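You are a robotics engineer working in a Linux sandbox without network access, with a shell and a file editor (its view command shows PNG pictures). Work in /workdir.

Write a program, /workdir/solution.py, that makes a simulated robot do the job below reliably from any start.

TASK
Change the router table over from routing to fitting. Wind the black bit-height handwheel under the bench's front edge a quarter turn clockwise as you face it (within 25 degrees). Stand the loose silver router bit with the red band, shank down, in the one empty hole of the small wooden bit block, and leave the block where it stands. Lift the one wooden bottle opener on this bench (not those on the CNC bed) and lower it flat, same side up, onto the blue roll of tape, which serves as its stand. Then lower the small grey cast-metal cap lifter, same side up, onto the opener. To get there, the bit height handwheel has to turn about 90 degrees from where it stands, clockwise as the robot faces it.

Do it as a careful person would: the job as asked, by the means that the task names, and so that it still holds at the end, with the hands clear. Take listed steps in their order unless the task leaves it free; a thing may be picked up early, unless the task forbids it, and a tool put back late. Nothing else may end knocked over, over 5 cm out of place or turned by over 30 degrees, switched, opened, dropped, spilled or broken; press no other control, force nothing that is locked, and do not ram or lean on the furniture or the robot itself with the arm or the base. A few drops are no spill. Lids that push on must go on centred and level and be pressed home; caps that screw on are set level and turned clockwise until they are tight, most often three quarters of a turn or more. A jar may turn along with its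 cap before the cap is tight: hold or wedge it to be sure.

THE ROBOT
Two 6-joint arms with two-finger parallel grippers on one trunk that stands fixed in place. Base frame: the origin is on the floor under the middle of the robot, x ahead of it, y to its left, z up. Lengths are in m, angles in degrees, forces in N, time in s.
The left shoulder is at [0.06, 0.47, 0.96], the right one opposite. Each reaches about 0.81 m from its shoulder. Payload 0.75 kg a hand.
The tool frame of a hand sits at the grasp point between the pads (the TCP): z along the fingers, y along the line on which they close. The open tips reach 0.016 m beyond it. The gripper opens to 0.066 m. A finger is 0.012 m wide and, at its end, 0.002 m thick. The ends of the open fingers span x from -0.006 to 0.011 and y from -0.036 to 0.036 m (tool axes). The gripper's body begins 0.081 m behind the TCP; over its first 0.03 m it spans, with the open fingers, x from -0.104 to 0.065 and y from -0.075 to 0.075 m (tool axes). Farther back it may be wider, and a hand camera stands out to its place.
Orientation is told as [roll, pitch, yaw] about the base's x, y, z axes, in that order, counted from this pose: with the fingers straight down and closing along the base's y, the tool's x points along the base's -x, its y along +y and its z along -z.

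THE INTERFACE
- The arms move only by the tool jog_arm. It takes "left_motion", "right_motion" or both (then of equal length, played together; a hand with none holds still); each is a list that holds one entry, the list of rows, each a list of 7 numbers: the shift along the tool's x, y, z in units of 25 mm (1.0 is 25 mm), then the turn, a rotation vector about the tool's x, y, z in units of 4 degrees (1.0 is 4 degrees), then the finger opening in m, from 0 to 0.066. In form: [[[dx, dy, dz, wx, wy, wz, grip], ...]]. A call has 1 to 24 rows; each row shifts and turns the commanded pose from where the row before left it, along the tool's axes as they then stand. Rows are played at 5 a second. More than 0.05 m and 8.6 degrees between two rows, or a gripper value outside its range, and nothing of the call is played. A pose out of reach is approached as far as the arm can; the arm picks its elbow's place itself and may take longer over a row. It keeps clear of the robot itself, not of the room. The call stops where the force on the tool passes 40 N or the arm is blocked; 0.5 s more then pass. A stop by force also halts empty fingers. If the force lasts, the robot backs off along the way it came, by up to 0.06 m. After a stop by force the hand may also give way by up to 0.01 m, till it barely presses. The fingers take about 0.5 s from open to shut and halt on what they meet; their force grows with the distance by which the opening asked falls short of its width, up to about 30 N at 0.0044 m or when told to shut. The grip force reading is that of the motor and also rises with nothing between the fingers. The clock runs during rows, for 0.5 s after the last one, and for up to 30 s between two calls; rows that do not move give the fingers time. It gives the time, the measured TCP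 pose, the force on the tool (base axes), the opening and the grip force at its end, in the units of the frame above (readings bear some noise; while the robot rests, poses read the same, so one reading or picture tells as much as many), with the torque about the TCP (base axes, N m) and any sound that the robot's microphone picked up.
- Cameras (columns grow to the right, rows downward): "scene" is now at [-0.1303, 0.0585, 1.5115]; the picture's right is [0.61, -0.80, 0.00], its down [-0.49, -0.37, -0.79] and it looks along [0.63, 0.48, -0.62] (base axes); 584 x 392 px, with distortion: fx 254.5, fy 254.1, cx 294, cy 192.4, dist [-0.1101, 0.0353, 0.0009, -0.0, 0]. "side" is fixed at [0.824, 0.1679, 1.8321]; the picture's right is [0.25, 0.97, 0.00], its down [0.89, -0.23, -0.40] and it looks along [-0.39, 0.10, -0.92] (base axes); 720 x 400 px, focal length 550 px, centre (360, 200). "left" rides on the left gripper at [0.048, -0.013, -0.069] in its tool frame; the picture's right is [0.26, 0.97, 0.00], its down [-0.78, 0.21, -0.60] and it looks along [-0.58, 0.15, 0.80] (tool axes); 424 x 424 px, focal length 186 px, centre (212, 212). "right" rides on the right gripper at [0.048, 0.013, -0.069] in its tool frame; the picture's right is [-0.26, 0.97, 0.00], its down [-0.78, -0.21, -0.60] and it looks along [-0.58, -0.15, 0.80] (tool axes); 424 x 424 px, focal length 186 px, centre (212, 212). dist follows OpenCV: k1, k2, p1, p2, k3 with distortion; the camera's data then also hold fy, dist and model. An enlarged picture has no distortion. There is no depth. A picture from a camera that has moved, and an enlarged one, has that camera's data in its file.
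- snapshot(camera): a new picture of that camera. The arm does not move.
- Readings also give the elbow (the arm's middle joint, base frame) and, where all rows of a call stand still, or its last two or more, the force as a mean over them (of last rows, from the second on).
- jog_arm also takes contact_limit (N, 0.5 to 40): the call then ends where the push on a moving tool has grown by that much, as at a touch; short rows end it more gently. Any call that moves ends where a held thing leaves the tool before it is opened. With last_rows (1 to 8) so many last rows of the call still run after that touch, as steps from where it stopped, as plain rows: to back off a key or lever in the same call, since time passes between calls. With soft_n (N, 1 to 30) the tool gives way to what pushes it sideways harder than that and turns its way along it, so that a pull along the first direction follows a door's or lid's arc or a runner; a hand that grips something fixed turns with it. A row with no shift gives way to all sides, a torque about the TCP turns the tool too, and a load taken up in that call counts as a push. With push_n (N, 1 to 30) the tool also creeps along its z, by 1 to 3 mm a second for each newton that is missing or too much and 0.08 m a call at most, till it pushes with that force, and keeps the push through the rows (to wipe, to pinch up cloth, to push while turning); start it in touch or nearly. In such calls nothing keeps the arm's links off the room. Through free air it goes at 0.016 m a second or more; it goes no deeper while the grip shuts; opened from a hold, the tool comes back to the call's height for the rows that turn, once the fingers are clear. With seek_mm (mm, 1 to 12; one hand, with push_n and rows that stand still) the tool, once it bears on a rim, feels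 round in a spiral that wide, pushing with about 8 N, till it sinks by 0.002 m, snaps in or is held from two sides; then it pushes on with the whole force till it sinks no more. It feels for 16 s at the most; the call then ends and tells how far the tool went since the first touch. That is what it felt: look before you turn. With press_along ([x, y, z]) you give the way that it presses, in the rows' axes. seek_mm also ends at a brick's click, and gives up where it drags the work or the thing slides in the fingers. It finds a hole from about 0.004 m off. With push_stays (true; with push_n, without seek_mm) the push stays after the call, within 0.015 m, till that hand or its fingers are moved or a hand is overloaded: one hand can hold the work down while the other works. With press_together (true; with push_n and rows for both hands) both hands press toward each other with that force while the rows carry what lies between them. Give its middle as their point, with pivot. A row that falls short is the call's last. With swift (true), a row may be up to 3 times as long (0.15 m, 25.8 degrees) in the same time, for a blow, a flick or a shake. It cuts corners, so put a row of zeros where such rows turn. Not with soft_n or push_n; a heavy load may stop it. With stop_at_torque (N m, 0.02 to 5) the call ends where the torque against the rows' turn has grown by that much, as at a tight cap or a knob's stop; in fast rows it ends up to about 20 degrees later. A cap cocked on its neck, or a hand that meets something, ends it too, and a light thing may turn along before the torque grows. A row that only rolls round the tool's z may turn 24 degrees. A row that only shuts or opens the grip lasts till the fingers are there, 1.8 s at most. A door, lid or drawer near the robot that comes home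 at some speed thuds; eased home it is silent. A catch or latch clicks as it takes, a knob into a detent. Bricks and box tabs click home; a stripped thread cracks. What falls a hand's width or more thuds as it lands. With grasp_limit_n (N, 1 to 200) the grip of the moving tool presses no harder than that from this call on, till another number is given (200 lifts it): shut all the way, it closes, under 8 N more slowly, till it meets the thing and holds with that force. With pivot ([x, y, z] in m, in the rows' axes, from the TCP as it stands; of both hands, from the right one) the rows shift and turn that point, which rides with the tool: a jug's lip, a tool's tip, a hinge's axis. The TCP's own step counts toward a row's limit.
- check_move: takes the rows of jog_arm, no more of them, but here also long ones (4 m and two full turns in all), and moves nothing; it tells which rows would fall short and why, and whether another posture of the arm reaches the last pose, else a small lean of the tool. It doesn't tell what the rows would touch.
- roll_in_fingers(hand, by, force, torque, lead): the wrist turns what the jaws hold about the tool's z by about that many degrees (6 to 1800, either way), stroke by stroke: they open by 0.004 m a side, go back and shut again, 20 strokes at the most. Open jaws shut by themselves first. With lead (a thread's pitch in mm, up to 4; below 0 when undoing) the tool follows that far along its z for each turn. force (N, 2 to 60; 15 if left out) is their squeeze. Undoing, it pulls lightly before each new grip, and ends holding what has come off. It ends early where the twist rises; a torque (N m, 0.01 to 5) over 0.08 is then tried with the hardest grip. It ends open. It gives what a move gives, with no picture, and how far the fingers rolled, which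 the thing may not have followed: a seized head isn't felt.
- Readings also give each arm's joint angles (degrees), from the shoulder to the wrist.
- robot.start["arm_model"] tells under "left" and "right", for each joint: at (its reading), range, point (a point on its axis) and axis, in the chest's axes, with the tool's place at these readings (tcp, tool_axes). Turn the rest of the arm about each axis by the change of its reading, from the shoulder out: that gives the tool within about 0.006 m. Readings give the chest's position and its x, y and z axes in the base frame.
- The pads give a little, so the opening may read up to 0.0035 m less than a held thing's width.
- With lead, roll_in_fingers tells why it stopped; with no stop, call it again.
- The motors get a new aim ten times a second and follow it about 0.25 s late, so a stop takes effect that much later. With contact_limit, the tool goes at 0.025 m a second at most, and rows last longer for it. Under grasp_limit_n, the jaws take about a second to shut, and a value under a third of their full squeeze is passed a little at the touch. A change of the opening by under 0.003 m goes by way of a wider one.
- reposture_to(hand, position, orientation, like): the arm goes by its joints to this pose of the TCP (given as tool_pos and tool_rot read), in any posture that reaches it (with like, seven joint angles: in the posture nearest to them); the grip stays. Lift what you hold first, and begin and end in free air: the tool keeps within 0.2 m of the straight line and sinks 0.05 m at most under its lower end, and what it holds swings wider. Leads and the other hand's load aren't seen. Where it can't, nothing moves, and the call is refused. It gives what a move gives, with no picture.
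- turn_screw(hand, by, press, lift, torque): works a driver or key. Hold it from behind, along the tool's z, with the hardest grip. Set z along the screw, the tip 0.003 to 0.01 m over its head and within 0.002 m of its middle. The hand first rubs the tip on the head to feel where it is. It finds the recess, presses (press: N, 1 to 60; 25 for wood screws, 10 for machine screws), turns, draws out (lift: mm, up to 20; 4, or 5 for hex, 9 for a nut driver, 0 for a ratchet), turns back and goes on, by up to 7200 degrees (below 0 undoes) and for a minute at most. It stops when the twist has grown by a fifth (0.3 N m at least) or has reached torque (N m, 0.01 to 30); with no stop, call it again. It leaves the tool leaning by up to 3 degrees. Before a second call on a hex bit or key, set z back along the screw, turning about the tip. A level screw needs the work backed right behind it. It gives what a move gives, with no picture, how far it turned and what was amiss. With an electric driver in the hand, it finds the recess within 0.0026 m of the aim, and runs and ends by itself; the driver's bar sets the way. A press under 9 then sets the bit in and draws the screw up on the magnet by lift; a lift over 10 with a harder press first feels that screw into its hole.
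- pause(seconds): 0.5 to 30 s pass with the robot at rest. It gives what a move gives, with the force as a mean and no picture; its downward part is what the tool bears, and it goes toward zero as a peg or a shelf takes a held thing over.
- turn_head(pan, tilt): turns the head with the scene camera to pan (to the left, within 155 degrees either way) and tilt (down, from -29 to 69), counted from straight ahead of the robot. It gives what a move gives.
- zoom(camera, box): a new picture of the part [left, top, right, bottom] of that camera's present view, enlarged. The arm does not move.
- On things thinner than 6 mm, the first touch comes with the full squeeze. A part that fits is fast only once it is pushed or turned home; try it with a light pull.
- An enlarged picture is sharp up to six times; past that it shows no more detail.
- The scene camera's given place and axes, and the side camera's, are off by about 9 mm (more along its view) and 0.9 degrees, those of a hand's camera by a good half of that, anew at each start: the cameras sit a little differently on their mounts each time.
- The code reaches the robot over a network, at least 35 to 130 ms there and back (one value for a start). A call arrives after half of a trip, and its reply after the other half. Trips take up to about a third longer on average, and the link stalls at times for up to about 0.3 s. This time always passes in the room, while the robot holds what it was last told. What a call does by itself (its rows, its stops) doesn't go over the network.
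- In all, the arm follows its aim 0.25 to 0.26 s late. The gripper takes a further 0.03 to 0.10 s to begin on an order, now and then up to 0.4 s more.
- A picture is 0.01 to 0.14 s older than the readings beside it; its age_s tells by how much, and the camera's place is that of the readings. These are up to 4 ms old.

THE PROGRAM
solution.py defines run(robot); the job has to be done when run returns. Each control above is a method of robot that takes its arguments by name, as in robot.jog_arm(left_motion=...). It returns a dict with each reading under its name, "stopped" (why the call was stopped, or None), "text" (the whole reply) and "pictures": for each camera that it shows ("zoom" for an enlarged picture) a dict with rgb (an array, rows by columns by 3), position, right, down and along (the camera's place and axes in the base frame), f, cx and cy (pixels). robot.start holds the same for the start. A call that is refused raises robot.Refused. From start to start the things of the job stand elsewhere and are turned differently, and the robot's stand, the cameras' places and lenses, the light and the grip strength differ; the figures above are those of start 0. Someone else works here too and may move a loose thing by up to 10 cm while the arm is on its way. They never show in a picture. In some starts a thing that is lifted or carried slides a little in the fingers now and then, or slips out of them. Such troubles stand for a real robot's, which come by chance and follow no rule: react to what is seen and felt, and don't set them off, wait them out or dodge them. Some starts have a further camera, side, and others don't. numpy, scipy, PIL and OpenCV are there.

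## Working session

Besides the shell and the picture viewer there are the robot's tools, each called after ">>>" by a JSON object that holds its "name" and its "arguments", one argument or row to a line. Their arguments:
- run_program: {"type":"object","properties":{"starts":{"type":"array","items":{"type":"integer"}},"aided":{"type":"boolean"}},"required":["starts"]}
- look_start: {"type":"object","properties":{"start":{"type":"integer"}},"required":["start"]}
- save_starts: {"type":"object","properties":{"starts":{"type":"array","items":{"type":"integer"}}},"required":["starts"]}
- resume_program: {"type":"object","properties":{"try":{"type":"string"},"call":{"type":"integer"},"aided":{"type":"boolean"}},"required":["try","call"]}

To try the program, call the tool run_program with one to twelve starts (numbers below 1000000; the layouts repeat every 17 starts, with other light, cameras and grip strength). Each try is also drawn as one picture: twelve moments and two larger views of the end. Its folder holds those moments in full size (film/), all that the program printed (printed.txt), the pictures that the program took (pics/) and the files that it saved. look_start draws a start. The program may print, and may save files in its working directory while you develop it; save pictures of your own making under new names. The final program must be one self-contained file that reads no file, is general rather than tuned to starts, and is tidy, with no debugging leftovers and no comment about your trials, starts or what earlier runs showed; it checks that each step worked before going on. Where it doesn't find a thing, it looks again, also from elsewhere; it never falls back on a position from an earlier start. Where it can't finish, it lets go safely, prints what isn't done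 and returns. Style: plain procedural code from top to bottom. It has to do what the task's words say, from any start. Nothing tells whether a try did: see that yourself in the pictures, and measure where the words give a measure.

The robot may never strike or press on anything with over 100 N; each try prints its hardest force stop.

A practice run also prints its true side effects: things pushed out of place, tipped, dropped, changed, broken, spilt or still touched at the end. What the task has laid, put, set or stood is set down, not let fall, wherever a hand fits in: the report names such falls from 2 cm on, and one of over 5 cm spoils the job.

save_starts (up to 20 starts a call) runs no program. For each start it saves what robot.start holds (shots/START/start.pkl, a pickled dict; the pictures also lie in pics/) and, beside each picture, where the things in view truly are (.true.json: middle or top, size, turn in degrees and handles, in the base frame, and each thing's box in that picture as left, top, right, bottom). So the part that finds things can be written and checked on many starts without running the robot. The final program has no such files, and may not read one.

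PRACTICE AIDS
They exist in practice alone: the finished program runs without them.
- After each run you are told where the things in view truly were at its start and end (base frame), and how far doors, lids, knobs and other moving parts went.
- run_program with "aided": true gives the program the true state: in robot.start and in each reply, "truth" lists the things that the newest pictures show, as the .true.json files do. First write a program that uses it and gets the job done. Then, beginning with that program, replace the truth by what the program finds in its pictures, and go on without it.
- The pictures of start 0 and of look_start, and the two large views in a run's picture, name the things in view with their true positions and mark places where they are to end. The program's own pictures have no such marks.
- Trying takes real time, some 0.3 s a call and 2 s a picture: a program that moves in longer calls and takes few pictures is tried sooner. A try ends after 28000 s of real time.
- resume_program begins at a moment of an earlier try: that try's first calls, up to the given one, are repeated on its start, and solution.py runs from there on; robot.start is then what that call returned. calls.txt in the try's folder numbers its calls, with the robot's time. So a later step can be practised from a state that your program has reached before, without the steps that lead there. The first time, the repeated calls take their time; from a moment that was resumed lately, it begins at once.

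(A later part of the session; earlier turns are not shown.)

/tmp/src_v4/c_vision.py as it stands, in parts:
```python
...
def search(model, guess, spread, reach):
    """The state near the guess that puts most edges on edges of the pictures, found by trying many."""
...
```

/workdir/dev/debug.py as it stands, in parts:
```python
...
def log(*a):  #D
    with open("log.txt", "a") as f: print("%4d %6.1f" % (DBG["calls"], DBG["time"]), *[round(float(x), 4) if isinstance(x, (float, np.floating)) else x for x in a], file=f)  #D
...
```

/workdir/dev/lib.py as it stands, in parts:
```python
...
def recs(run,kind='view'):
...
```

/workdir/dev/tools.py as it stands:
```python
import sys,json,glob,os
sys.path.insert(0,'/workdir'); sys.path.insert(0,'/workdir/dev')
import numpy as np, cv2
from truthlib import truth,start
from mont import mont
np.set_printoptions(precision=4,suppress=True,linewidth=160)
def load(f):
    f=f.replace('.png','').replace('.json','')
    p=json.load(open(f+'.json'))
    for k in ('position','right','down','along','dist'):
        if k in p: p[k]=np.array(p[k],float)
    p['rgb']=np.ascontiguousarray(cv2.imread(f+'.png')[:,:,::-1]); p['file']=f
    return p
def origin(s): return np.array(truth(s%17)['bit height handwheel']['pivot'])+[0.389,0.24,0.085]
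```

View /workdir/v/a.png

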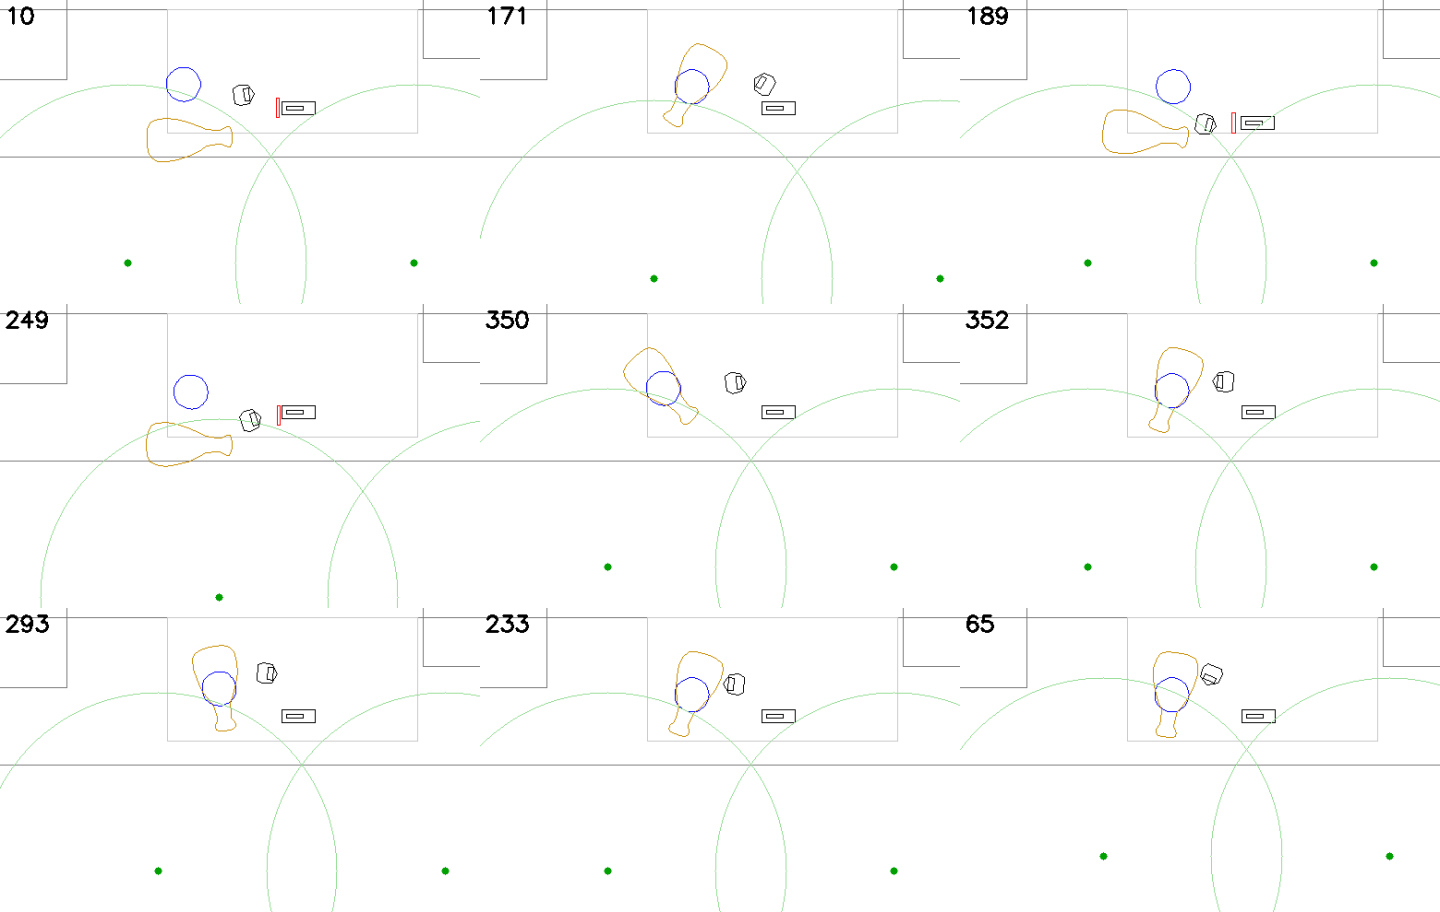

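>>> {"name": "run_program", "arguments": {
  "starts": [18,19,20,21,22,24,30,1001,1002,1003,1004,1005]
}}

```text
start 18: the program ran to its end; ended at 314 s after 248 calls; force stops 0; side effects: none; picture: runs/024_start18/film.png
truly, at the start (base frame, m): bit height handwheel middle [0.475, -0.16, 0.749], turned to -0.0 degrees (shut 0.0, open 360.0); straight bit middle [0.572, 0.142, 0.834], turned 90.0 degrees; fourth bit hole top [0.62, 0.024, 0.838], turned 0.0 degrees; rounded bottle opener middle [0.55, 0.41, 0.839], turned -90.0 degrees; masking tape middle [0.691, 0.345, 0.842], turned -90.0 degrees; cast cap lifter middle [0.669, 0.174, 0.841], turned -30.0 degrees; ball-nose bit middle [0.62, 0.048, 0.871], turned 0.0 degrees; v-groove bit middle [0.62, 0.072, 0.869], turned 0.0 degrees; bit block middle [0.62, 0.06, 0.845], turned -90.0 degrees; end mill middle [0.62, 0.096, 0.871], turned 0.0 degrees
truly, at the end (base frame, m): bit height handwheel middle [0.475, -0.164, 0.745], turned to 88.7 degrees (shut 0.0, open 360.0); straight bit middle [0.619, 0.023, 0.87], turned 81.0 degrees; fourth bit hole top [0.619, 0.022, 0.838], turned -1.0 degrees; rounded bottle opener middle [0.696, 0.345, 0.864], turned -60.0 degrees; masking tape middle [0.691, 0.345, 0.842], turned -90.0 degrees; cast cap lifter middle [0.696, 0.343, 0.885], turned -17.0 degrees
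truly, parts that move: bit height handwheel turns from 0 (shut) to 360 (open) degrees: -0 at the start, -0 to 88.7 on the way, 88.7 at the end; router switch turns from 0 (shut) to 30 (open) degrees: -0 at the start, -0 to -0 on the way, -0 at the end; sander pad turns from 0 (shut) to 360 (open) degrees: -0 at the start, -0 to -0 on the way, -0 at the end; infeed featherboard knob turns from 0 (shut) to 180 (open) degrees: 0 at the start, 0 to 0 on the way, 0 at the end; infeed featherboard slides from 0 (shut) to 22 (open) mm: 0 at the start, 0 to 0 on the way, 0 at the end; round-over bit turns from 0 (shut) to 360 (open) degrees: 0 at the start, 0 to 0 on the way, 0 at the end; guide bearing turns from 0 (shut) to 360 (open) degrees: 0 at the start, 0 to 0 on the way, 0 at the end; outfeed featherboard knob turns from 0 (shut) to 180 (open) degrees: 0 at the start, 0 to 0 on the way, 0 at the end
The job is done.

start 19: the program ran to its end; ended at 297 s after 218 calls; force stops 0; side effects: none; picture: runs/024_start19/film.png
truly, at the start (base frame, m): bit height handwheel middle [0.425, -0.31, 0.749], turned to -0.0 degrees (shut 0.0, open 360.0); straight bit middle [0.522, -0.007, 0.834], turned 90.0 degrees; fourth bit hole top [0.57, -0.126, 0.838], turned 0.0 degrees; rounded bottle opener middle [0.486, 0.281, 0.839], turned 85.0 degrees; masking tape middle [0.641, 0.19, 0.842], turned 3.0 degrees; cast cap lifter middle [0.517, 0.082, 0.841], turned 169.0 degrees; v-groove bit middle [0.57, -0.078, 0.869], turned 0.0 degrees; ball-nose bit middle [0.57, -0.102, 0.871], turned 0.0 degrees; end mill middle [0.57, -0.054, 0.871], turned 0.0 degrees; bit block middle [0.57, -0.09, 0.845], turned -90.0 degrees
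truly, at the end (base frame, m): bit height handwheel middle [0.425, -0.314, 0.745], turned to 93.0 degrees (shut 0.0, open 360.0); straight bit middle [0.57, -0.126, 0.87], turned 123.0 degrees; fourth bit hole top [0.57, -0.127, 0.838], turned 0.0 degrees; rounded bottle opener middle [0.642, 0.19, 0.864], turned -11.0 degrees; masking tape middle [0.641, 0.19, 0.842], turned 3.0 degrees; cast cap lifter middle [0.643, 0.191, 0.885], turned 170.0 degrees
truly, parts that move: bit height handwheel turns from 0 (shut) to 360 (open) degrees: -0 at the start, -0 to 93 on the way, 93 at the end; infeed featherboard knob turns from 0 (shut) to 180 (open) degrees: 0 at the start, 0 to 0 on the way, 0 at the end; router switch turns from 0 (shut) to 30 (open) degrees: -0 at the start, -0 to -0 on the way, -0 at the end; infeed featherboard slides from 0 (shut) to 22 (open) mm: 0 at the start, 0 to 0 on the way, 0 at the end; round-over bit turns from 0 (shut) to 360 (open) degrees: 0 at the start, 0 to 0 on the way, 0 at the end; sander switch slides from 0 (shut) to 14 (open) mm: 0 at the start, 0 to 0 on the way, 0 at the end; infeed fence knob turns from 0 (shut) to 180 (open) degrees: 0 at the start, 0 to 0 on the way, 0 at the end; router fence slides from 0 (shut) to 113 (open) mm: 0 at the start, 0 to 0 on the way, 0 at the end
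The job is done.

start 20: the program ran to its end; ended at 256 s after 202 calls; force stops 0; side effects: none; picture: runs/024_start20/film.png
truly, at the start (base frame, m): bit height handwheel middle [0.325, -0.31, 0.749], turned to -0.0 degrees (shut 0.0, open 360.0); straight bit middle [0.422, -0.007, 0.834], turned 90.0 degrees; fourth bit hole top [0.47, -0.126, 0.838], turned 0.0 degrees; rounded bottle opener middle [0.4, 0.26, 0.839], turned -90.0 degrees; masking tape middle [0.56, 0.295, 0.842], turned 101.0 degrees; cast cap lifter middle [0.472, 0.062, 0.841], turned -110.0 degrees; v-groove bit middle [0.47, -0.078, 0.869], turned 0.0 degrees; ball-nose bit middle [0.47, -0.102, 0.871], turned 0.0 degrees; end mill middle [0.47, -0.054, 0.871], turned 0.0 degrees; bit block middle [0.47, -0.09, 0.845], turned -90.0 degrees
truly, at the end (base frame, m): bit height handwheel middle [0.325, -0.314, 0.745], turned to 91.9 degrees (shut 0.0, open 360.0); straight bit middle [0.469, -0.127, 0.87], turned 94.0 degrees; fourth bit hole top [0.469, -0.127, 0.838], turned -1.0 degrees; rounded bottle opener middle [0.561, 0.297, 0.864], turned -90.0 degrees; masking tape middle [0.56, 0.295, 0.842], turned 101.0 degrees; cast cap lifter middle [0.561, 0.301, 0.885], turned -100.0 degrees
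truly, parts that move: bit height handwheel turns from 0 (shut) to 360 (open) degrees: -0 at the start, -0 to 91.9 on the way, 91.9 at the end; infeed featherboard knob turns from 0 (shut) to 180 (open) degrees: 0 at the start, 0 to 0 on the way, 0 at the end; infeed featherboard slides from 0 (shut) to 22 (open) mm: 0 at the start, 0 to 0 on the way, 0 at the end; round-over bit turns from 0 (shut) to 360 (open) degrees: 0 at the start, 0 to 0 on the way, 0 at the end; router switch turns from 0 (shut) to 30 (open) degrees: -0 at the start, -0 to -0 on the way, -0 at the end; sander switch slides from 0 (shut) to 14 (open) mm: 0 at the start, 0 to 0 on the way, 0 at the end; infeed fence knob turns from 0 (shut) to 180 (open) degrees: 0 at the start, 0 to 0 on the way, 0 at the end; router fence slides from 0 (shut) to 113 (open) mm: 0 at the start, 0 to 0 on the way, 0 at the end
The job is done.

start 21: the program ran to its end; ended at 295 s after 220 calls; force stops 0; side effects: none; picture: runs/024_start21/film.png
truly, at the start (base frame, m): bit height handwheel middle [0.425, -0.21, 0.749], turned to -0.0 degrees (shut 0.0, open 360.0); straight bit middle [0.522, 0.092, 0.834], turned 90.0 degrees; fourth bit hole top [0.57, -0.026, 0.838], turned 0.0 degrees; rounded bottle opener middle [0.5, 0.36, 0.839], turned -90.0 degrees; masking tape middle [0.661, 0.271, 0.842], turned -93.0 degrees; cast cap lifter middle [0.628, 0.157, 0.841], turned 175.0 degrees; ball-nose bit middle [0.57, -0.002, 0.871], turned 0.0 degrees; v-groove bit middle [0.57, 0.022, 0.869], turned 0.0 degrees; end mill middle [0.57, 0.046, 0.871], turned 0.0 degrees; bit block middle [0.57, 0.01, 0.845], turned -90.0 degrees
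truly, at the end (base frame, m): bit height handwheel middle [0.425, -0.214, 0.745], turned to 88.4 degrees (shut 0.0, open 360.0); straight bit middle [0.569, -0.026, 0.87], turned 102.0 degrees; fourth bit hole top [0.569, -0.026, 0.838], turned -1.0 degrees; rounded bottle opener middle [0.66, 0.27, 0.864], turned 10.0 degrees; masking tape middle [0.661, 0.271, 0.842], turned -93.0 degrees; cast cap lifter middle [0.659, 0.272, 0.885], turned 176.0 degrees
truly, parts that move: bit height handwheel turns from 0 (shut) to 360 (open) degrees: -0 at the start, -0 to 88.4 on the way, 88.4 at the end; router switch turns from 0 (shut) to 30 (open) degrees: -0 at the start, -0 to -0 on the way, -0 at the end; infeed featherboard knob turns from 0 (shut) to 180 (open) degrees: 0 at the start, 0 to 0 on the way, 0 at the end; infeed featherboard slides from 0 (shut) to 22 (open) mm: 0 at the start, 0 to 0 on the way, 0 at the end; round-over bit turns from 0 (shut) to 360 (open) degrees: 0 at the start, 0 to 0 on the way, 0 at the end; sander pad turns from 0 (shut) to 360 (open) degrees: -0 at the start, -0 to -0 on the way, -0 at the end; guide bearing turns from 0 (shut) to 360 (open) degrees: 0 at the start, 0 to 0 on the way, 0 at the end; outfeed featherboard knob turns from 0 (shut) to 180 (open) degrees: 0 at the start, 0 to 0 on the way, 0 at the end
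The job is done.

start 22: the program ran to its end; ended at 307 s after 238 calls; force stops 0; side effects: none; picture: runs/024_start22/film.png
truly, at the start (base frame, m): bit height handwheel middle [0.325, -0.31, 0.749], turned to -0.0 degrees (shut 0.0, open 360.0); straight bit middle [0.422, -0.007, 0.834], turned 90.0 degrees; fourth bit hole top [0.47, -0.126, 0.838], turned 0.0 degrees; rounded bottle opener middle [0.381, 0.306, 0.839], turned -90.0 degrees; masking tape middle [0.558, 0.22, 0.842], turned 171.0 degrees; cast cap lifter middle [0.376, 0.059, 0.841], turned 176.0 degrees; v-groove bit middle [0.47, -0.078, 0.869], turned 0.0 degrees; ball-nose bit middle [0.47, -0.102, 0.871], turned 0.0 degrees; end mill middle [0.47, -0.054, 0.871], turned 0.0 degrees; bit block middle [0.47, -0.09, 0.845], turned -90.0 degrees
truly, at the end (base frame, m): bit height handwheel middle [0.325, -0.314, 0.745], turned to 92.2 degrees (shut 0.0, open 360.0); straight bit middle [0.47, -0.125, 0.87], turned 118.0 degrees; fourth bit hole top [0.47, -0.126, 0.838], turned 0.0 degrees; rounded bottle opener middle [0.56, 0.222, 0.864], turned -90.0 degrees; masking tape middle [0.558, 0.22, 0.842], turned 171.0 degrees; cast cap lifter middle [0.561, 0.221, 0.885], turned 177.0 degrees
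truly, parts that move: bit height handwheel turns from 0 (shut) to 360 (open) degrees: -0 at the start, -0 to 92.2 on the way, 92.2 at the end; infeed featherboard knob turns from 0 (shut) to 180 (open) degrees: 0 at the start, 0 to 0 on the way, 0 at the end; infeed featherboard slides from 0 (shut) to 22 (open) mm: 0 at the start, 0 to 0 on the way, 0 at the end; router switch turns from 0 (shut) to 30 (open) degrees: -0 at the start, -0 to -0 on the way, -0 at the end; round-over bit turns from 0 (shut) to 360 (open) degrees: 0 at the start, 0 to 0 on the way, 0 at the end; sander switch slides from 0 (shut) to 14 (open) mm: 0 at the start, 0 to 0 on the way, 0 at the end; router fence slides from 0 (shut) to 113 (open) mm: 0 at the start, 0 to 0 on the way, 0 at the end; outfeed featherboard knob turns from 0 (shut) to 180 (open) degrees: 0 at the start, 0 to 0 on the way, 0 at the end
The job is done.

start 24: the program ran to its end; ended at 278 s after 204 calls; force stops 0; side effects: none; picture: runs/024_start24/film.png
truly, at the start (base frame, m): bit height handwheel middle [0.325, -0.21, 0.749], turned to -0.0 degrees (shut 0.0, open 360.0); straight bit middle [0.422, 0.093, 0.834], turned 90.0 degrees; fourth bit hole top [0.47, -0.026, 0.838], turned 0.0 degrees; rounded bottle opener middle [0.4, 0.36, 0.839], turned -90.0 degrees; masking tape middle [0.559, 0.342, 0.842], turned 9.0 degrees; cast cap lifter middle [0.54, 0.173, 0.841], turned -57.0 degrees; ball-nose bit middle [0.47, -0.002, 0.871], turned 0.0 degrees; v-groove bit middle [0.47, 0.022, 0.869], turned 0.0 degrees; end mill middle [0.47, 0.046, 0.871], turned 0.0 degrees; bit block middle [0.47, 0.01, 0.845], turned -90.0 degrees; round-over bit middle [0.725, 0.03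, 0.826], turned to 0.0 degrees (shut 0.0, open 360.0)
truly, at the end (base frame, m): bit height handwheel middle [0.325, -0.214, 0.745], turned to 86.8 degrees (shut 0.0, open 360.0); straight bit middle [0.467, -0.028, 0.87], turned 107.0 degrees; fourth bit hole top [0.468, -0.028, 0.838], turned -1.0 degrees; rounded bottle opener middle [0.561, 0.34, 0.864], turned -30.0 degrees; masking tape middle [0.559, 0.342, 0.842], turned 9.0 degrees; cast cap lifter middle [0.563, 0.338, 0.885], turned -58.0 degrees
truly, parts that move: bit height handwheel turns from 0 (shut) to 360 (open) degrees: -0 at the start, -0 to 86.8 on the way, 86.8 at the end; round-over bit turns from 0 (shut) to 360 (open) degrees: 0 at the start, 0 to 0 on the way, 0 at the end; infeed featherboard knob turns from 0 (shut) to 180 (open) degrees: 0 at the start, 0 to 0 on the way, 0 at the end; infeed featherboard slides from 0 (shut) to 22 (open) mm: 0 at the start, 0 to 0 on the way, 0 at the end; router switch turns from 0 (shut) to 30 (open) degrees: -0 at the start, -0 to -0 on the way, -0 at the end; sander switch slides from 0 (shut) to 14 (open) mm: 0 at the start, 0 to 0 on the way, 0 at the end; outfeed featherboard knob turns from 0 (shut) to 180 (open) degrees: 0 at the start, 0 to 0 on the way, 0 at the end; outfeed featherboard slides from 0 (shut) to 22 (open) mm: 0 at the start, 0 to 0 on the way, 0 at the end
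The job is done.

start 30: the program ran to its end; ended at 318 s after 230 calls; force stops 0; side effects: none; picture: runs/024_start30/film.png
truly, at the start (base frame, m): bit height handwheel middle [0.325, -0.51, 0.749], turned to -0.0 degrees (shut 0.0, open 360.0); straight bit middle [0.422, -0.207, 0.834], turned 90.0 degrees; fourth bit hole top [0.47, -0.326, 0.838], turned 0.0 degrees; rounded bottle opener middle [0.425, 0.187, 0.839], turned 179.0 degrees; masking tape middle [0.541, -0.005, 0.842], turned -90.0 degrees; cast cap lifter middle [0.516, -0.146, 0.841], turned -171.0 degrees; v-groove bit middle [0.47, -0.278, 0.869], turned 0.0 degrees; ball-nose bit middle [0.47, -0.302, 0.871], turned 0.0 degrees; end mill middle [0.47, -0.254, 0.871], turned 0.0 degrees; bit block middle [0.47, -0.29, 0.845], turned -90.0 degrees; round-over bit middle [0.725, -0.27, 0.826], turned to 0.0 degrees (shut 0.0, open 360.0)
truly, at the end (base frame, m): bit height handwheel middle [0.325, -0.514, 0.745], turned to 93.3 degrees (shut 0.0, open 360.0); straight bit middle [0.468, -0.327, 0.87], turned 70.0 degrees; fourth bit hole top [0.468, -0.326, 0.838], turned -1.0 degrees; rounded bottle opener middle [0.541, -0.005, 0.864], turned -2.0 degrees; masking tape middle [0.541, -0.005, 0.842], turned -90.0 degrees; cast cap lifter middle [0.539, -0.003, 0.885], turned -150.0 degrees
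truly, parts that move: bit height handwheel turns from 0 (shut) to 360 (open) degrees: -0 at the start, -0 to 93.3 on the way, 93.3 at the end; round-over bit turns from 0 (shut) to 360 (open) degrees: 0 at the start, 0 to 0 on the way, 0 at the end; infeed featherboard knob turns from 0 (shut) to 180 (open) degrees: 0 at the start, 0 to 0 on the way, 0 at the end; infeed featherboard slides from 0 (shut) to 22 (open) mm: 0 at the start, 0 to 0 on the way, 0 at the end; router switch turns from 0 (shut) to 30 (open) degrees: -0 at the start, -0 to -0 on the way, -0 at the end; router fence slides from 0 (shut) to 113 (open) mm: 0 at the start, 0 to 0 on the way, 0 at the end; outfeed featherboard knob turns from 0 (shut) to 180 (open) degrees: 0 at the start, 0 to 0 on the way, 0 at the end; outfeed featherboard slides from 0 (shut) to 22 (open) mm: 0 at the start, 0 to 0 on the way, 0 at the end
The job is done.

start 1001: the program ran to its end; ended at 334 s after 243 calls; force stops 0; side effects: none; picture: runs/024_start1001/film.png
truly, at the start (base frame, m): bit height handwheel middle [0.425, -0.21, 0.749], turned to -0.0 degrees (shut 0.0, open 360.0); straight bit middle [0.522, 0.092, 0.834], turned 90.0 degrees; fourth bit hole top [0.57, -0.026, 0.838], turned 0.0 degrees; rounded bottle opener middle [0.5, 0.36, 0.839], turned -90.0 degrees; masking tape middle [0.659, 0.325, 0.842], turned -83.0 degrees; cast cap lifter middle [0.552, 0.161, 0.841], turned 94.0 degrees; v-groove bit middle [0.57, 0.022, 0.869], turned 0.0 degrees; ball-nose bit middle [0.57, -0.002, 0.871], turned 0.0 degrees; end mill middle [0.57, 0.046, 0.871], turned 0.0 degrees; bit block middle [0.57, 0.01, 0.845], turned -90.0 degrees
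truly, at the end (base frame, m): bit height handwheel middle [0.425, -0.214, 0.745], turned to 87.2 degrees (shut 0.0, open 360.0); straight bit middle [0.57, -0.026, 0.87], turned 102.0 degrees; fourth bit hole top [0.57, -0.026, 0.838], turned 0.0 degrees; rounded bottle opener middle [0.658, 0.327, 0.864], turned -61.0 degrees; masking tape middle [0.659, 0.325, 0.842], turned -83.0 degrees; cast cap lifter middle [0.657, 0.328, 0.885], turned 114.0 degrees
truly, parts that move: bit height handwheel turns from 0 (shut) to 360 (open) degrees: -0 at the start, -0 to 87.2 on the way, 87.2 at the end; router switch turns from 0 (shut) to 30 (open) degrees: -0 at the start, -0 to -0 on the way, -0 at the end; infeed featherboard knob turns from 0 (shut) to 180 (open) degrees: 0 at the start, 0 to 0 on the way, 0 at the end; infeed featherboard slides from 0 (shut) to 22 (open) mm: 0 at the start, 0 to 0 on the way, 0 at the end; round-over bit turns from 0 (shut) to 360 (open) degrees: 0 at the start, 0 to 0 on the way, 0 at the end; sander pad turns from 0 (shut) to 360 (open) degrees: -0 at the start, -0 to -0 on the way, -0 at the end; guide bearing turns from 0 (shut) to 360 (open) degrees: 0 at the start, 0 to 0 on the way, 0 at the end; outfeed featherboard knob turns from 0 (shut) to 180 (open) degrees: 0 at the start, 0 to 0 on the way, 0 at the end
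The job is done.

start 1002: the program ran to its end; ended at 304 s after 217 calls; force stops 0; side effects: none; picture: runs/024_start1002/film.png
truly, at the start (base frame, m): bit height handwheel middle [0.275, -0.26, 0.749], turned to -0.0 degrees (shut 0.0, open 360.0); straight bit middle [0.372, 0.043, 0.834], turned 90.0 degrees; fourth bit hole top [0.42, -0.076, 0.838], turned 0.0 degrees; rounded bottle opener middle [0.35, 0.31, 0.839], turned -90.0 degrees; masking tape middle [0.491, 0.245, 0.842], turned -90.0 degrees; cast cap lifter middle [0.375, 0.114, 0.841], turned 179.0 degrees; v-groove bit middle [0.42, -0.028, 0.869], turned 0.0 degrees; ball-nose bit middle [0.42, -0.052, 0.871], turned 0.0 degrees; end mill middle [0.42, -0.004, 0.871], turned 0.0 degrees; bit block middle [0.42, -0.04, 0.845], turned -90.0 degrees; outfeed featherboard knob middle [0.766, 0.13, 0.918], turned to 0.0 degrees (shut 0.0, open 180.0); outfeed featherboard middle [0.788, 0.132, 0.907], slid to 0.0 (shut 0.0, open 0.022)
truly, at the end (base frame, m): bit height handwheel middle [0.275, -0.264, 0.745], turned to 90.1 degrees (shut 0.0, open 360.0); straight bit middle [0.42, -0.078, 0.87], turned 105.0 degrees; fourth bit hole top [0.42, -0.078, 0.838], turned 0.0 degrees; rounded bottle opener middle [0.493, 0.241, 0.864], turned -60.0 degrees; masking tape middle [0.491, 0.245, 0.842], turned -90.0 degrees; cast cap lifter middle [0.493, 0.24, 0.885], turned 178.0 degrees
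truly, parts that move: bit height handwheel turns from 0 (shut) to 360 (open) degrees: -0 at the start, -0 to 90.1 on the way, 90.1 at the end; outfeed featherboard knob turns from 0 (shut) to 180 (open) degrees: 0 at the start, 0 to 0 on the way, 0 at the end; outfeed featherboard slides from 0 (shut) to 22 (open) mm: 0 at the start, 0 to 0 on the way, 0 at the end; sander switch slides from 0 (shut) to 14 (open) mm: 0 at the start, 0 to 0 on the way, 0 at the end; infeed featherboard knob turns from 0 (shut) to 180 (open) degrees: 0 at the start, 0 to 0 on the way, 0 at the end; round-over bit turns from 0 (shut) to 360 (open) degrees: 0 at the start, 0 to 0 on the way, 0 at the end; infeed featherboard slides from 0 (shut) to 22 (open) mm: 0 at the start, 0 to 0 on the way, 0 at the end; router switch turns from 0 (shut) to 30 (open) degrees: -0 at the start, -0 to -0 on the way, -0 at the end
The job is done.

start 1003: the program ran to its end; ended at 633 s after 519 calls; force stops 0; side effects: none; picture: runs/024_start1003/film.png
truly, at the start (base frame, m): bit height handwheel middle [0.475, 0.04, 0.749], turned to -0.0 degrees (shut 0.0, open 360.0); straight bit middle [0.572, 0.343, 0.834], turned 90.0 degrees; fourth bit hole top [0.62, 0.224, 0.838], turned 0.0 degrees; rounded bottle opener middle [0.55, 0.61, 0.839], turned -90.0 degrees; masking tape middle [0.691, 0.545, 0.842], turned -90.0 degrees; cast cap lifter middle [0.583, 0.406, 0.841], turned 103.0 degrees; end mill middle [0.62, 0.296, 0.871], turned 0.0 degrees; v-groove bit middle [0.62, 0.272, 0.869], turned 0.0 degrees; bit block middle [0.62, 0.26, 0.845], turned -90.0 degrees
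truly, at the end (base frame, m): bit height handwheel middle [0.475, 0.036, 0.744], turned to 98.0 degrees (shut 0.0, open 360.0); straight bit middle [0.62, 0.224, 0.87], turned 68.0 degrees; fourth bit hole top [0.62, 0.224, 0.838], turned 0.0 degrees; rounded bottle opener middle [0.695, 0.539, 0.864], turned -51.0 degrees; masking tape middle [0.691, 0.545, 0.842], turned -90.0 degrees; cast cap lifter middle [0.697, 0.533, 0.885], turned 143.0 degrees
truly, parts that move: bit height handwheel turns from 0 (shut) to 360 (open) degrees: -0 at the start, -0 to 98 on the way, 98 at the end; round-over bit turns from 0 (shut) to 360 (open) degrees: 0 at the start, 0 to 0 on the way, 0 at the end; outfeed featherboard knob turns from 0 (shut) to 180 (open) degrees: 0 at the start, 0 to 0 on the way, 0 at the end; outfeed featherboard slides from 0 (shut) to 22 (open) mm: 0 at the start, 0 to 0 on the way, 0 at the end; router fence slides from 0 (shut) to 113 (open) mm: 0 at the start, 0 to 0 on the way, 0 at the end; infeed featherboard knob turns from 0 (shut) to 180 (open) degrees: 0 at the start, 0 to 0 on the way, 0 at the end; infeed featherboard slides from 0 (shut) to 22 (open) mm: 0 at the start, 0 to 0 on the way, 0 at the end; guide bearing turns from 0 (shut) to 360 (open) degrees: 0 at the start, 0 to 0 on the way, 0 at the end
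The job is done.

start 1004: the program ran to its end; ended at 271 s after 227 calls; force stops 0; side effects: none; picture: runs/024_start1004/film.png
truly, at the start (base frame, m): bit height handwheel middle [0.475, -0.16, 0.749], turned to -0.0 degrees (shut 0.0, open 360.0); straight bit middle [0.572, 0.142, 0.834], turned 90.0 degrees; fourth bit hole top [0.62, 0.024, 0.838], turned 0.0 degrees; rounded bottle opener middle [0.55, 0.41, 0.839], turned -90.0 degrees; masking tape middle [0.691, 0.345, 0.842], turned -90.0 degrees; cast cap lifter middle [0.669, 0.174, 0.841], turned -30.0 degrees; end mill middle [0.62, 0.096, 0.871], turned 0.0 degrees; v-groove bit middle [0.62, 0.072, 0.869], turned 0.0 degrees; ball-nose bit middle [0.62, 0.048, 0.871], turned 0.0 degrees; bit block middle [0.62, 0.06, 0.845], turned -90.0 degrees
truly, at the end (base frame, m): bit height handwheel middle [0.475, -0.164, 0.745], turned to 87.8 degrees (shut 0.0, open 360.0); straight bit middle [0.619, 0.024, 0.87], turned 82.0 degrees; fourth bit hole top [0.62, 0.023, 0.838], turned 0.0 degrees; rounded bottle opener middle [0.69, 0.344, 0.864], turned -20.0 degrees; masking tape middle [0.691, 0.345, 0.842], turned -90.0 degrees; cast cap lifter middle [0.76, 0.167, 0.841], turned -30.0 degrees
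truly, parts that move: bit height handwheel turns from 0 (shut) to 360 (open) degrees: -0 at the start, -0 to 87.8 on the way, 87.8 at the end; router switch turns from 0 (shut) to 30 (open) degrees: -0 at the start, -0 to -0 on the way, -0 at the end; sander pad turns from 0 (shut) to 360 (open) degrees: -0 at the start, -0 to -0 on the way, -0 at the end; infeed featherboard knob turns from 0 (shut) to 180 (open) degrees: 0 at the start, 0 to 0 on the way, 0 at the end; infeed featherboard slides from 0 (shut) to 22 (open) mm: 0 at the start, 0 to 0 on the way, 0 at the end; round-over bit turns from 0 (shut) to 360 (open) degrees: 0 at the start, 0 to 0 on the way, 0 at the end; guide bearing turns from 0 (shut) to 360 (open) degrees: 0 at the start, 0 to 0 on the way, 0 at the end; outfeed featherboard knob turns from 0 (shut) to 180 (open) degrees: 0 at the start, 0 to 0 on the way, 0 at the end
Not seen done: laying the cap lifter on the opener

start 1005: the program ran to its end; ended at 376 s after 282 calls; force stops 0; side effects: none; picture: runs/024_start1005/film.png
truly, at the start (base frame, m): bit height handwheel middle [0.425, -0.31, 0.749], turned to -0.0 degrees (shut 0.0, open 360.0); straight bit middle [0.522, -0.007, 0.834], turned 90.0 degrees; fourth bit hole top [0.57, -0.126, 0.838], turned 0.0 degrees; rounded bottle opener middle [0.486, 0.281, 0.839], turned 85.0 degrees; masking tape middle [0.641, 0.19, 0.842], turned 3.0 degrees; cast cap lifter middle [0.517, 0.082, 0.841], turned 169.0 degrees; v-groove bit middle [0.57, -0.078, 0.869], turned 0.0 degrees; ball-nose bit middle [0.57, -0.102, 0.871], turned 0.0 degrees; end mill middle [0.57, -0.054, 0.871], turned 0.0 degrees; bit block middle [0.57, -0.09, 0.845],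 turned -90.0 degrees
truly, at the end (base frame, m): bit height handwheel middle [0.425, -0.314, 0.745], turned to 92.1 degrees (shut 0.0, open 360.0); straight bit middle [0.57, -0.126, 0.87], turned 118.0 degrees; fourth bit hole top [0.57, -0.126, 0.838], turned 0.0 degrees; rounded bottle opener middle [0.643, 0.191, 0.864], turned -9.0 degrees; masking tape middle [0.641, 0.19, 0.842], turned 3.0 degrees; cast cap lifter middle [0.645, 0.19, 0.885], turned 170.0 degrees
truly, parts that move: bit height handwheel turns from 0 (shut) to 360 (open) degrees: -0 at the start, -0 to 92.1 on the way, 92.1 at the end; infeed featherboard knob turns from 0 (shut) to 180 (open) degrees: 0 at the start, 0 to 0 on the way, 0 at the end; round-over bit turns from 0 (shut) to 360 (open) degrees: 0 at the start, 0 to 0 on the way, 0 at the end; infeed featherboard slides from 0 (shut) to 22 (open) mm: 0 at the start, 0 to 0 on the way, 0 at the end; router switch turns from 0 (shut) to 30 (open) degrees: -0 at the start, -0 to -0 on the way, -0 at the end; sander switch slides from 0 (shut) to 14 (open) mm: 0 at the start, 0 to 0 on the way, 0 at the end; infeed fence knob turns from 0 (shut) to 180 (open) degrees: 0 at the start, 0 to 0 on the way, 0 at the end; router fence slides from 0 (shut) to 113 (open) mm: 0 at the start, 0 to 0 on the way, 0 at the end
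The job is done.
```

```bash
cd /workdir; python3 dev/dig.py '024*'; awk '/PLAN lifter/{n++} n>=1' runs/024_start1004/log.txt | grep -v "candidate\|match tape\|match block\|match opener"| cut -c1-230 | head -12
```

```text
024_start18 W bi~ g bi! g op! g li! g | tips 16 head 0.94 mount 0.76 wheel 1.00 badlooks 0/28
024_start19 W bi~ g bi! g tilt3/w8 op! op! g li! g | tips 3 head 0.96 mount 0.81 wheel 0.90 badlooks 0/16
024_start20 W bi~ g bi! g op! g li! g tilt3/w19 | tips 6 head 0.94 mount 0.81 wheel 1.00 badlooks 0/20
024_start21 W bi~ g bi! g op! g li! g | tips 5 head 0.95 mount 0.38 wheel 1.00 badlooks 0/17
024_start22 W bi~ g bi! g [LOST@77] tilt0/w0 bi! g op! g [LOST@145] tilt1/w0 op! g li! g tilt4/w19 | tips 5 head 0.94 mount 0.81 wheel 0.80 badlooks 0/23
024_start24 W bi~ g bi! g tilt3/w8 op! g li! g tilt3/w19 | tips 4 head 0.94 mount 0.69 wheel 0.98 badlooks 0/17
024_start30 W bi~ g bi! g op~ g op! g li! g | tips 8 head 0.96 mount 0.84 wheel 1.00 badlooks 0/21
024_start1001 W bi~ bi~ g bi! g op! op! g li! g | tips 5 head 0.95 mount 0.75 wheel 0.98 badlooks 0/19
024_start1002 W bi~ g bi! g tilt3/w8 op! g li! li! g tilt4/w19 | tips 3 head 0.96 mount 0.83 wheel 0.90 badlooks 0/15
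024_start1003 W bi~ g tilt7/w8 bi! g op! op! op! op! op! op! op! op! g tilt6/w50 op! op! g tilt6/w50 op! op! op! op! op! g tilt6/w50 op! op! g tilt6/w50 op! op! op! op! g tilt4/w50 li! g | tips 15 head 0.92 mount 0.85 wheel 0.99 badlooks 0/53
024_start1004 W bi~ g bi! g op! g | tips 4 head 0.94 mount 0.80 wheel 1.00 badlooks 0/15
024_start1005 W bi~ g bi! g op! op! g tilt6/w50 op! g li! g | tips 14 head 0.93 mount 0.76 wheel 0.95 badlooks 0/28
```

```bash
cd /workdir; grep "things" runs/024_start1004/log.txt | cut -c1-230 | uniq -f2 | sed -n 4,7p; echo; awk '/PLAN opener/{n++} n>=1 && n<=4' runs/024_start1003/log.txt | grep -v "candidate\|match tape\|match block\|match lifter\|things" | cut -c1-150 | head -40;  grep "PLAN opener\|lifted\|gripped" runs/024_start1003/log.txt | cut -c1-120 | tail -30 | awk 'NR%1==0' | grep -v PLAN; grep "PLAN opener\|lifted op\|gripped op" runs/024_start1005/log.txt | cut -c1-120; grep -h mount runs/024_start21/log.txt
```

```text
 124  189.4 things {'tape': (-0.1841, 0.2646, 0.0, 0), 'opener': (-0.3251, 0.3296, 0.0, -90), 'block': (-0.2558, -0.0211, 0.0, -90), 'lifter': (-0.115, 0.0871, 0.0, -31)} missing []
 129  189.4 things {'tape': (-0.1841, 0.2646, 0.0, 0), 'opener': (-0.3251, 0.3296, 0.0, -90), 'block': (-0.2556, -0.0208, 0.0, -90), 'lifter': (-0.1149, 0.0871, 0.0, -31)} missing []
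 159  241.8 things {'tape': (-0.1841, 0.2646, 0.0, 0), 'opener': (-0.1848, 0.2635, 0.025, -20), 'block': (-0.2558, -0.0211, 0.0, -90), 'lifter': (-0.1149, 0.0871, 0.0, -31)} missing ['tape']
 165  241.8 things {'tape': (-0.1841, 0.2646, 0.0, 0), 'opener': (-0.1848, 0.2634, 0.025, -20), 'block': (-0.2557, -0.0208, 0.0, -90), 'lifter': (-0.1149, 0.0871, 0.0, -31)} missing ['tape']

 153  211.8 PLAN opener True 0.3333 left (0, -22, 4) [-0.1843  0.2643  0.025 ] -50 [0.52 0.71 1.  ]
 156  223.4   move left [-0.3282  0.4367  0.0663] miss [-0.7693 -4.7503  2.1376] [ 0.5018  0.5    -1.    ]
 157  223.4   look left 377 0.8546 [5.9409 4.5374 4.9195] [-0.1836  0.1542 -0.5389]
 158  223.4   match opener 0.69 1.0 [-1.047   0.2646  0.    ] [0.     0.     0.3959]
 159  226.6   move left [-0.3277  0.428   0.0443] miss [-1.4369 -3.4066  0.2691] [ 0.5018  0.5    -1.    ]
 160  228.4   move left [-0.3277  0.428   0.0443] miss [-1.3439 -3.3078  0.2691] [ 0.3436  0.8051 -1.    ]
 161  230.2   move left [-0.3277  0.428   0.0443] miss [-3.1403 -1.9187 -4.9061] [ 0.1866  1.     -1.    ]
 163  230.2   match opener 0.88 1.0 [ 0.9833 -0.0582  0.    ] [ 0.      0.     -0.2772]
 165  230.2 PLAN opener True 0.5308 left (0, -24, 4) [-0.1843  0.2643  0.025 ] -50 [0.79 0.71 1.  ]
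 167  236.4   move left [-0.3315  0.436   0.0663] miss [-1.6149 -4.6233  0.7874] [ 0.5018  0.5    -1.    ]
 168  236.4   look left 367 0.8661 [1.4273 0.3274 0.082 ] [ 0.0056  0.3356 -0.0536]
 169  236.4   match opener 0.8 1.0 [-0.366   0.0563  0.    ] [0.     0.     0.3868]
 170  239.0   move left [-0.3273  0.4285  0.0443] miss [-1.3518 -3.0019 -1.1126] [ 0.5018  0.5    -1.    ]
 171  240.8   move left [-0.3273  0.4285  0.0443] miss [-1.1506 -3.0895 -0.5906] [ 0.3523  0.7066 -1.    ]
 172  242.5   move left [-0.3273  0.4285  0.0443] miss [-3.0415 -2.9033 -3.08  ] [ 0.242   0.8714 -1.    ]
 173  244.3   move left [-0.3273  0.4285  0.0443] miss [-2.9532 -1.7041 -2.7857] [ 0.181   0.9737 -1.    ]
 175  244.3   match opener 0.88 1.0 [ 0.3686 -0.0732  0.    ] [ 0.      0.     -0.3893]
 177  244.3 PLAN opener True 0.5625 left (0, -26, 4) [-0.1843  0.2643  0.025 ] -60 [0.73 0.71 1.  ]
 179  250.5   move left [-0.3347  0.4349  0.0663] miss [-1.541  -3.7315  2.7584] [ 0.5018  0.5    -1.    ]
 180  250.5   look left 360 0.8926 [ 0.4863 -0.0152  0.3255] [-0.0471  0.1856 -0.0361]
 181  250.5   match opener 0.77 1.0 [ 0.3608 -0.0824  0.    ] [ 0.      0.     -0.3564]
 182  253.1   move left [-0.3252  0.4288  0.0443] miss [-0.8558 -3.7934  1.8311] [ 0.5018  0.5    -1.    ]
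 183  254.9   move left [-0.3252  0.4288  0.0443] miss [-2.6392 -3.1955 -2.0252] [ 0.2835  0.9154 -1.    ]
 184  256.6   move left [-0.3252  0.4288  0.0443] miss [-3.7388 -2.5978 -2.5128] [ 0.1982  1.     -1.    ]
 185  258.4   move left [-0.3252  0.4288  0.0443] miss [-3.0485 -2.391  -2.4082] [ 0.1727  1.     -1.    ]
 187  258.4   match opener 0.88 1.0 [-0.3499  0.0941  0.    ] [0.     0.     0.3365]
 189  258.4 PLAN opener True 0.5625 left (0, -26, 4) [-0.1843  0.2643  0.025 ] -60 [0.77 0.71 1.  ]
 191  264.6   move left [-0.3347  0.4349  0.0663] miss [-1.931  -3.0203  2.8886] [ 0.5018  0.5    -1.    ]
 192  264.6   look left 362 0.893 [ 0.4501  0.1589 -0.0282] [ 0.0012  0.085  -0.0096]
 193  264.6   match opener 0.76 1.0 [ 0.6702 -0.174   0.    ] [ 0.     0.    -0.432]
 194  267.2   move left [-0.3248  0.4287  0.0443] miss [-2.187  -3.6577  2.5132] [ 0.5018  0.5    -1.    ]
 195  269.0   move left [-0.3248  0.4287  0.0443] miss [-2.5777 -3.4661 -4.0528] [ 0.3145  0.9583 -1.    ]
 196  270.8   move left [-0.3248  0.4287  0.0443] miss [-3.386  -3.056  -3.0268] [ 0.2114  1.     -1.    ]
 197  272.5   move left [-0.3248  0.4287  0.0443] miss [-3.374  -3.0631 -4.5323] [ 0.1771  1.     -1.    ]
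 199  272.5   match opener 0.87 1.0 [-0.6513  0.2152  0.    ] [0.     0.     0.4223]
 246  331.1 gripped opener 0.0504 24.6
 249  333.5 lifted opener 0.0504 6.0429
 279  367.3 gripped opener 0.0504 24.4
 282  369.7 lifted opener 0.0504 6.3921
 346  449.8 gripped opener 0.0501 23.6
 349  452.2 lifted opener 0.0501 5.9805
 381  490.3 gripped opener 0.0501 23.8
 384  492.7 lifted opener 0.0501 5.5525
 435  555.4 gripped opener 0.0501 23.9
 438  557.8 lifted opener 0.0501 3.7574
 478  605.1 gripped lifter 0.0195 24.0
 481  607.1 lifted lifter 0.0195 2.1452
 149  199.0 PLAN opener True 0.472 left (0, -28, 0) [-0.1841  0.2595  0.025 ] -5 [0.91 0.79 1.  ]
 173  235.0 PLAN opener True 0.3991 left (0, -22, -4) [-0.1841  0.2595  0.025 ] -10 [0.79 0.71 1.  ]
 181  255.4 gripped opener 0.0502 28.7
 184  257.8 lifted opener 0.0499 6.3417
 194  274.1 PLAN opener True 0.2267 left (0, -22, -4) [-0.1841  0.2595  0.025 ] -9 [0.54 0.71 1.  ]
 204  295.2 gripped opener 0.0501 28.5
 207  297.7 lifted opener 0.05 0.6496
  28   33.9 mount right 0.786 [-0.0062 -0.0004 -0.0021  0.0016 -0.001   0.0059]
  51   83.1 mount left 0.3798 [-0.0141 -0.0012  0.0029  0.0028  0.0022  0.0096]
  56   91.1 mount left 0.8413 [-0.0125 -0.0022  0.01   -0.009  -0.0046  0.0024]
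```

```bash
cd /workdir; grep -n "reposture" runs/024_start1003/calls.txt | cut -c1-60; grep "move left" runs/024_start1003/log.txt | awk '$1<150' | sed 's/  */ /g; s/\(\.[0-9][0-9]\)[0-9]*/\1/g' | awk 'NR%2==0' | cut -c1-110; cat > dev/tilts.py <<'E'
import glob,re,numpy as np,collections
D=collections.defaultdict(list); moves=[]
for f in sorted(glob.glob('/workdir/runs/02[1-9]*/log.txt')+glob.glob('/workdir/runs/0[3-9]*/log.txt')):
    first=None; touched=set(); seen=set(); last=''
    for l in open(f):
        if 'PLAN' in l: last=l.split()[3]
        if 'PLAN opener' in l: tag=eval(re.search(r'\(.*?\)',l).group())
        if 'gripped' in l: touched.add(l.split()[3]); F=float(l.split()[5])
        if 'lifted opener' in l and float(l.split()[4])>.01: D[tag].append('%.1f/%d'%(float(l.split()[5]),F))
        if ' things ' in l:
            t=eval(re.search(r'\{.*\}',l).group()); first=first or t
            for k in t:
                d=np.subtract(t[k],first.get(k,t[k]))
                if k not in touched|seen and np.hypot(*d[:2])>.015: seen.add(k); moves.append('%s %s %s@%s(%s)'%(f.split('/')[-2][9:],k,d[[0,1,3]].round(3).tolist(),l.split()[1],last))
for k in sorted(D): print(k,*D[k])
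print(*moves,sep='\n')
E
python3 dev/tilts.py
```

```text
2:2 5.0 s reposture_to
7:7 20.0 s reposture_to
 35 55.5 move left [-0.44 -0.21 -0.05] miss [-1.58 1.96 -0.50] [0. 0. 0.]
 49 88.2 move left [-0.27 0.07 0.06] miss [-0.36 0.08 1.05] [0. 0. 0.]
 53 92.5 move left [-0.27 0.06 0.03] miss [-0.69 0.60 1.25] [-0.01 0.12 -0.40]
 55 96.4 move left [-0.27 0.06 0.01] miss [0.34 0.90 6.53] [ 0.02 0.42 -0.31]
 64 110.5 move left [-0.32 -0.13 0.02 ] miss [-1.92 -0.45 1.66] [-0.01 0.12 -0.40]
 66 114.9 move left [-0.32 -0.13 0.01 ] miss [ 1.34 -2.17 9.61] [-0.08 0.58 -0.31 ]
 80 139.2 move left [-0.32 -0.13 0.06] miss [-0.15 -2.20 0.42] [-0.01 0.12 -0.40]
 84 143.7 move left [-0.31 -0.14 0.01] miss [ 0.12 -0.26 6.89] [-0.01 0.12 -0.40]
 87 148.8 move left [-0.31 -0.14 0.03] miss [-0.59 0.02 0.03] [-0.01 0.12 -0.40]
 99 166.8 move left [-0.26 -0.06 0.09] miss [-3.29 -3.61 5.36] [ 0.23 0.69 -1. ]
 105 171.4 move left [-0.26 -0.06 0.09 ] miss [-4.31 -3.59 -2.35] [ 0.40 0.62 -1. ]
 111 177.7 move left [-0.26 -0.06 0.09] miss [-5.94 -4.22 2.14] [ 0.50 0.5 -1. ]
 117 182.8 move left [-0.26 -0.06 0.09] miss [-3.99 -5.59 2.37] [ 0.50 0.5 -1. ]
 123 187.8 move left [-0.26 -0.06 0.09] miss [-5.55 -4.96 1.79] [ 0.50 0.5 -1. ]
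 129 192.8 move left [-0.26 -0.06 0.09] miss [-4.61 -4.93 1.84] [ 0.50 0.5 -1. ]
 135 197.6 move left [-0.26 -0.06 0.09 ] miss [-5.38 -5.71 -1.25] [ 0.50 0.5 -1. ]
 142 204.0 move left [-0.26 -0.06 0.10 ] miss [-4.83 -4.63 -2.44] [ 0.50 0.5 -1. ]
(0, -30, 0) 0.6/23 1.2/33 2.2/32 1.2/33 1.7/27 0.6/31 0.6/20 1.2/28 2.0/32
(0, -28, 0) 0.5/28 1.0/27 1.0/33 0.5/26 1.8/32 0.6/20 0.9/28 3.1/29 1.0/22 0.5/25 0.8/32 1.2/32 1.9/33 1.1/28 0.7/26 0.7/32 0.6/29 1.9/32 1.5/33 0.6/32
(0, -26, 0) 2.4/32
(0, -26, 4) 6.0/24
(0, -24, -4) 0.8/29
(0, -24, 0) 3.8/23
(0, -24, 4) 3.1/29
(0, -22, -4) 6.3/28 0.6/28
(0, -22, 0) 0.6/32 0.7/33 6.4/24 6.0/23 5.6/23
17 opener [0.0, 0.08, 2.0]@213.6(opener)
23 opener [-0.02, -0.076, -1.0]@211.1(opener)
1001 opener [0.015, 0.093, -1.0]@243.9(opener)
1004 lifter [0.092, -0.007, -1.0]@131.4(bit)
1005 opener [0.054, -0.008, -5.0]@235.0(opener)
18 lifter [-0.079, 0.031, 3.0]@135.9(bit)
19 opener [0.058, -0.007, -6.0]@204.5(opener)
```

```bash
cd /workdir; cat > dev/t_f.py <<'E'
from lib import *
np.set_printoptions(precision=1,suppress=True,linewidth=200)
R=[r for r in recs(sys.argv[1],'follow') if r[0]==sys.argv[2]]
for i,r in list(enumerate(R))[int(sys.argv[3]):int(sys.argv[4])]:
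    print(i,r[2],'off',np.array2string(r[5]-r[2]-r[8],precision=2),r[7],r[9])
E
python3 dev/t_f.py 024_start1003 left 22 36;  python3 dev/t_f.py 024_start1003 left 45 52; sed -n 90,96p runs/024_start1003/calls.txt | cut -c1-150
```

```text
22 [-55. -20. 100.  -0. 100.   0.] off [ 0.32 -0.27  0.52 -0.2  -0.4   0.35] None 31
23 [ 27.4  38.1  57.5  21.6  66.3 127.1] off [ 0.03 -0.49  0.8  -0.1  -0.09 -0.17] None 29
24 [ 26.4  39.7  68.1  24.6  55.5 120.4] off [ 0.26  0.12 -0.19 -0.38  0.14  0.22] None 6
25 [ 27.3  43.5  67.5  25.3  52.3 119.5] off [ 0.16 -0.22  0.33 -0.27  0.01  0.28] None 4
26 [ 27.3  44.7  68.2  25.9  50.7 118.4] off [-0.   -0.88  0.54 -0.03 -0.04  0.18] None 3
27 [ 27.3  44.7  68.2  25.9  50.7 118.4] off [-0.   -1.26  0.61 -0.18 -0.2   0.37] None 2
28 [ 27.3  42.7  67.7  25.2  52.  119.6] off [ 0.06 -0.28  0.69 -0.11 -0.44  0.04] bit 3
29 [ 42.3  49.9  45.7 -61.1  82.4  94.8] off [ 0.09 -0.46  0.75  0.3  -0.14  0.14] bit 26
30 [ 42.3  52.6  50.9 -62.2  78.4 101.8] off [ 0.09 -0.31  0.25  0.08  0.12  0.05] bit 20
31 [ 41.5  53.6  49.8 -62.3  78.6 100.8] off [ 0.36 -0.77  0.4  -0.14  0.16  0.23] bit 4
32 [ 41.6  53.3  48.6 -61.7  79.6  99.5] off [ 0.19 -0.36  1.   -0.04 -0.01  0.51] bit 3
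33 [ 41.6  53.1  49.  -61.9  79.4  99.6] off [ 0.16 -0.33  0.86  0.05 -0.11  0.68] bit 3
34 [ 42.4  54.2  50.2 -67.9  80.4 103. ] off [ 0.21 -0.15  0.68  0.34  0.16  0.41] bit 10
35 [ 42.2  54.7  50.4 -67.7  80.  103.6] off [ 0.25 -0.76  1.19  0.06  0.28  0.21] bit 4
45 [ 42.9  53.8  48.8 -67.3  81.9 101.3] off [ 0.17 -0.31  1.08  0.14 -0.14  0.34] None 5
46 [-55. -20. 100.  -0. 100.   0.] off [-0.73 -0.43  0.6  -0.11 -0.35 -0.57] None 29
47 [ -32.3   49.2   33.9   19.8  105.  -118.8] off [-0.11 -1.16  1.84 -0.44 -0.67 -0.21] None 27
48 [ -33.2   55.6   33.6   19.1   99.5 -121.9] off [ 0.03 -1.51  2.47 -0.5  -1.05 -0.41] None 6
49 [ -32.4   51.1   47.5   19.    89.9 -123.6] off [-0.19 -1.11  2.08 -0.27 -1.   -0.48] None 7
50 [ -32.4   51.1   47.5   19.    89.9 -123.6] off [-0.03 -1.26  1.8  -0.41 -0.89 -0.02] None 2
51 [ -32.4   51.1   47.5   19.    89.9 -123.6] off [-0.19 -0.75  1.58 -0.31 -0.63 -0.34] None 2
90 154.5 s jog_arm
91 156.3 s jog_arm
92 156.4 s zoom
93 156.5 s zoom
94 158.1 s zoom
95 158.3 s zoom
96 164.0 s jog_arm
```

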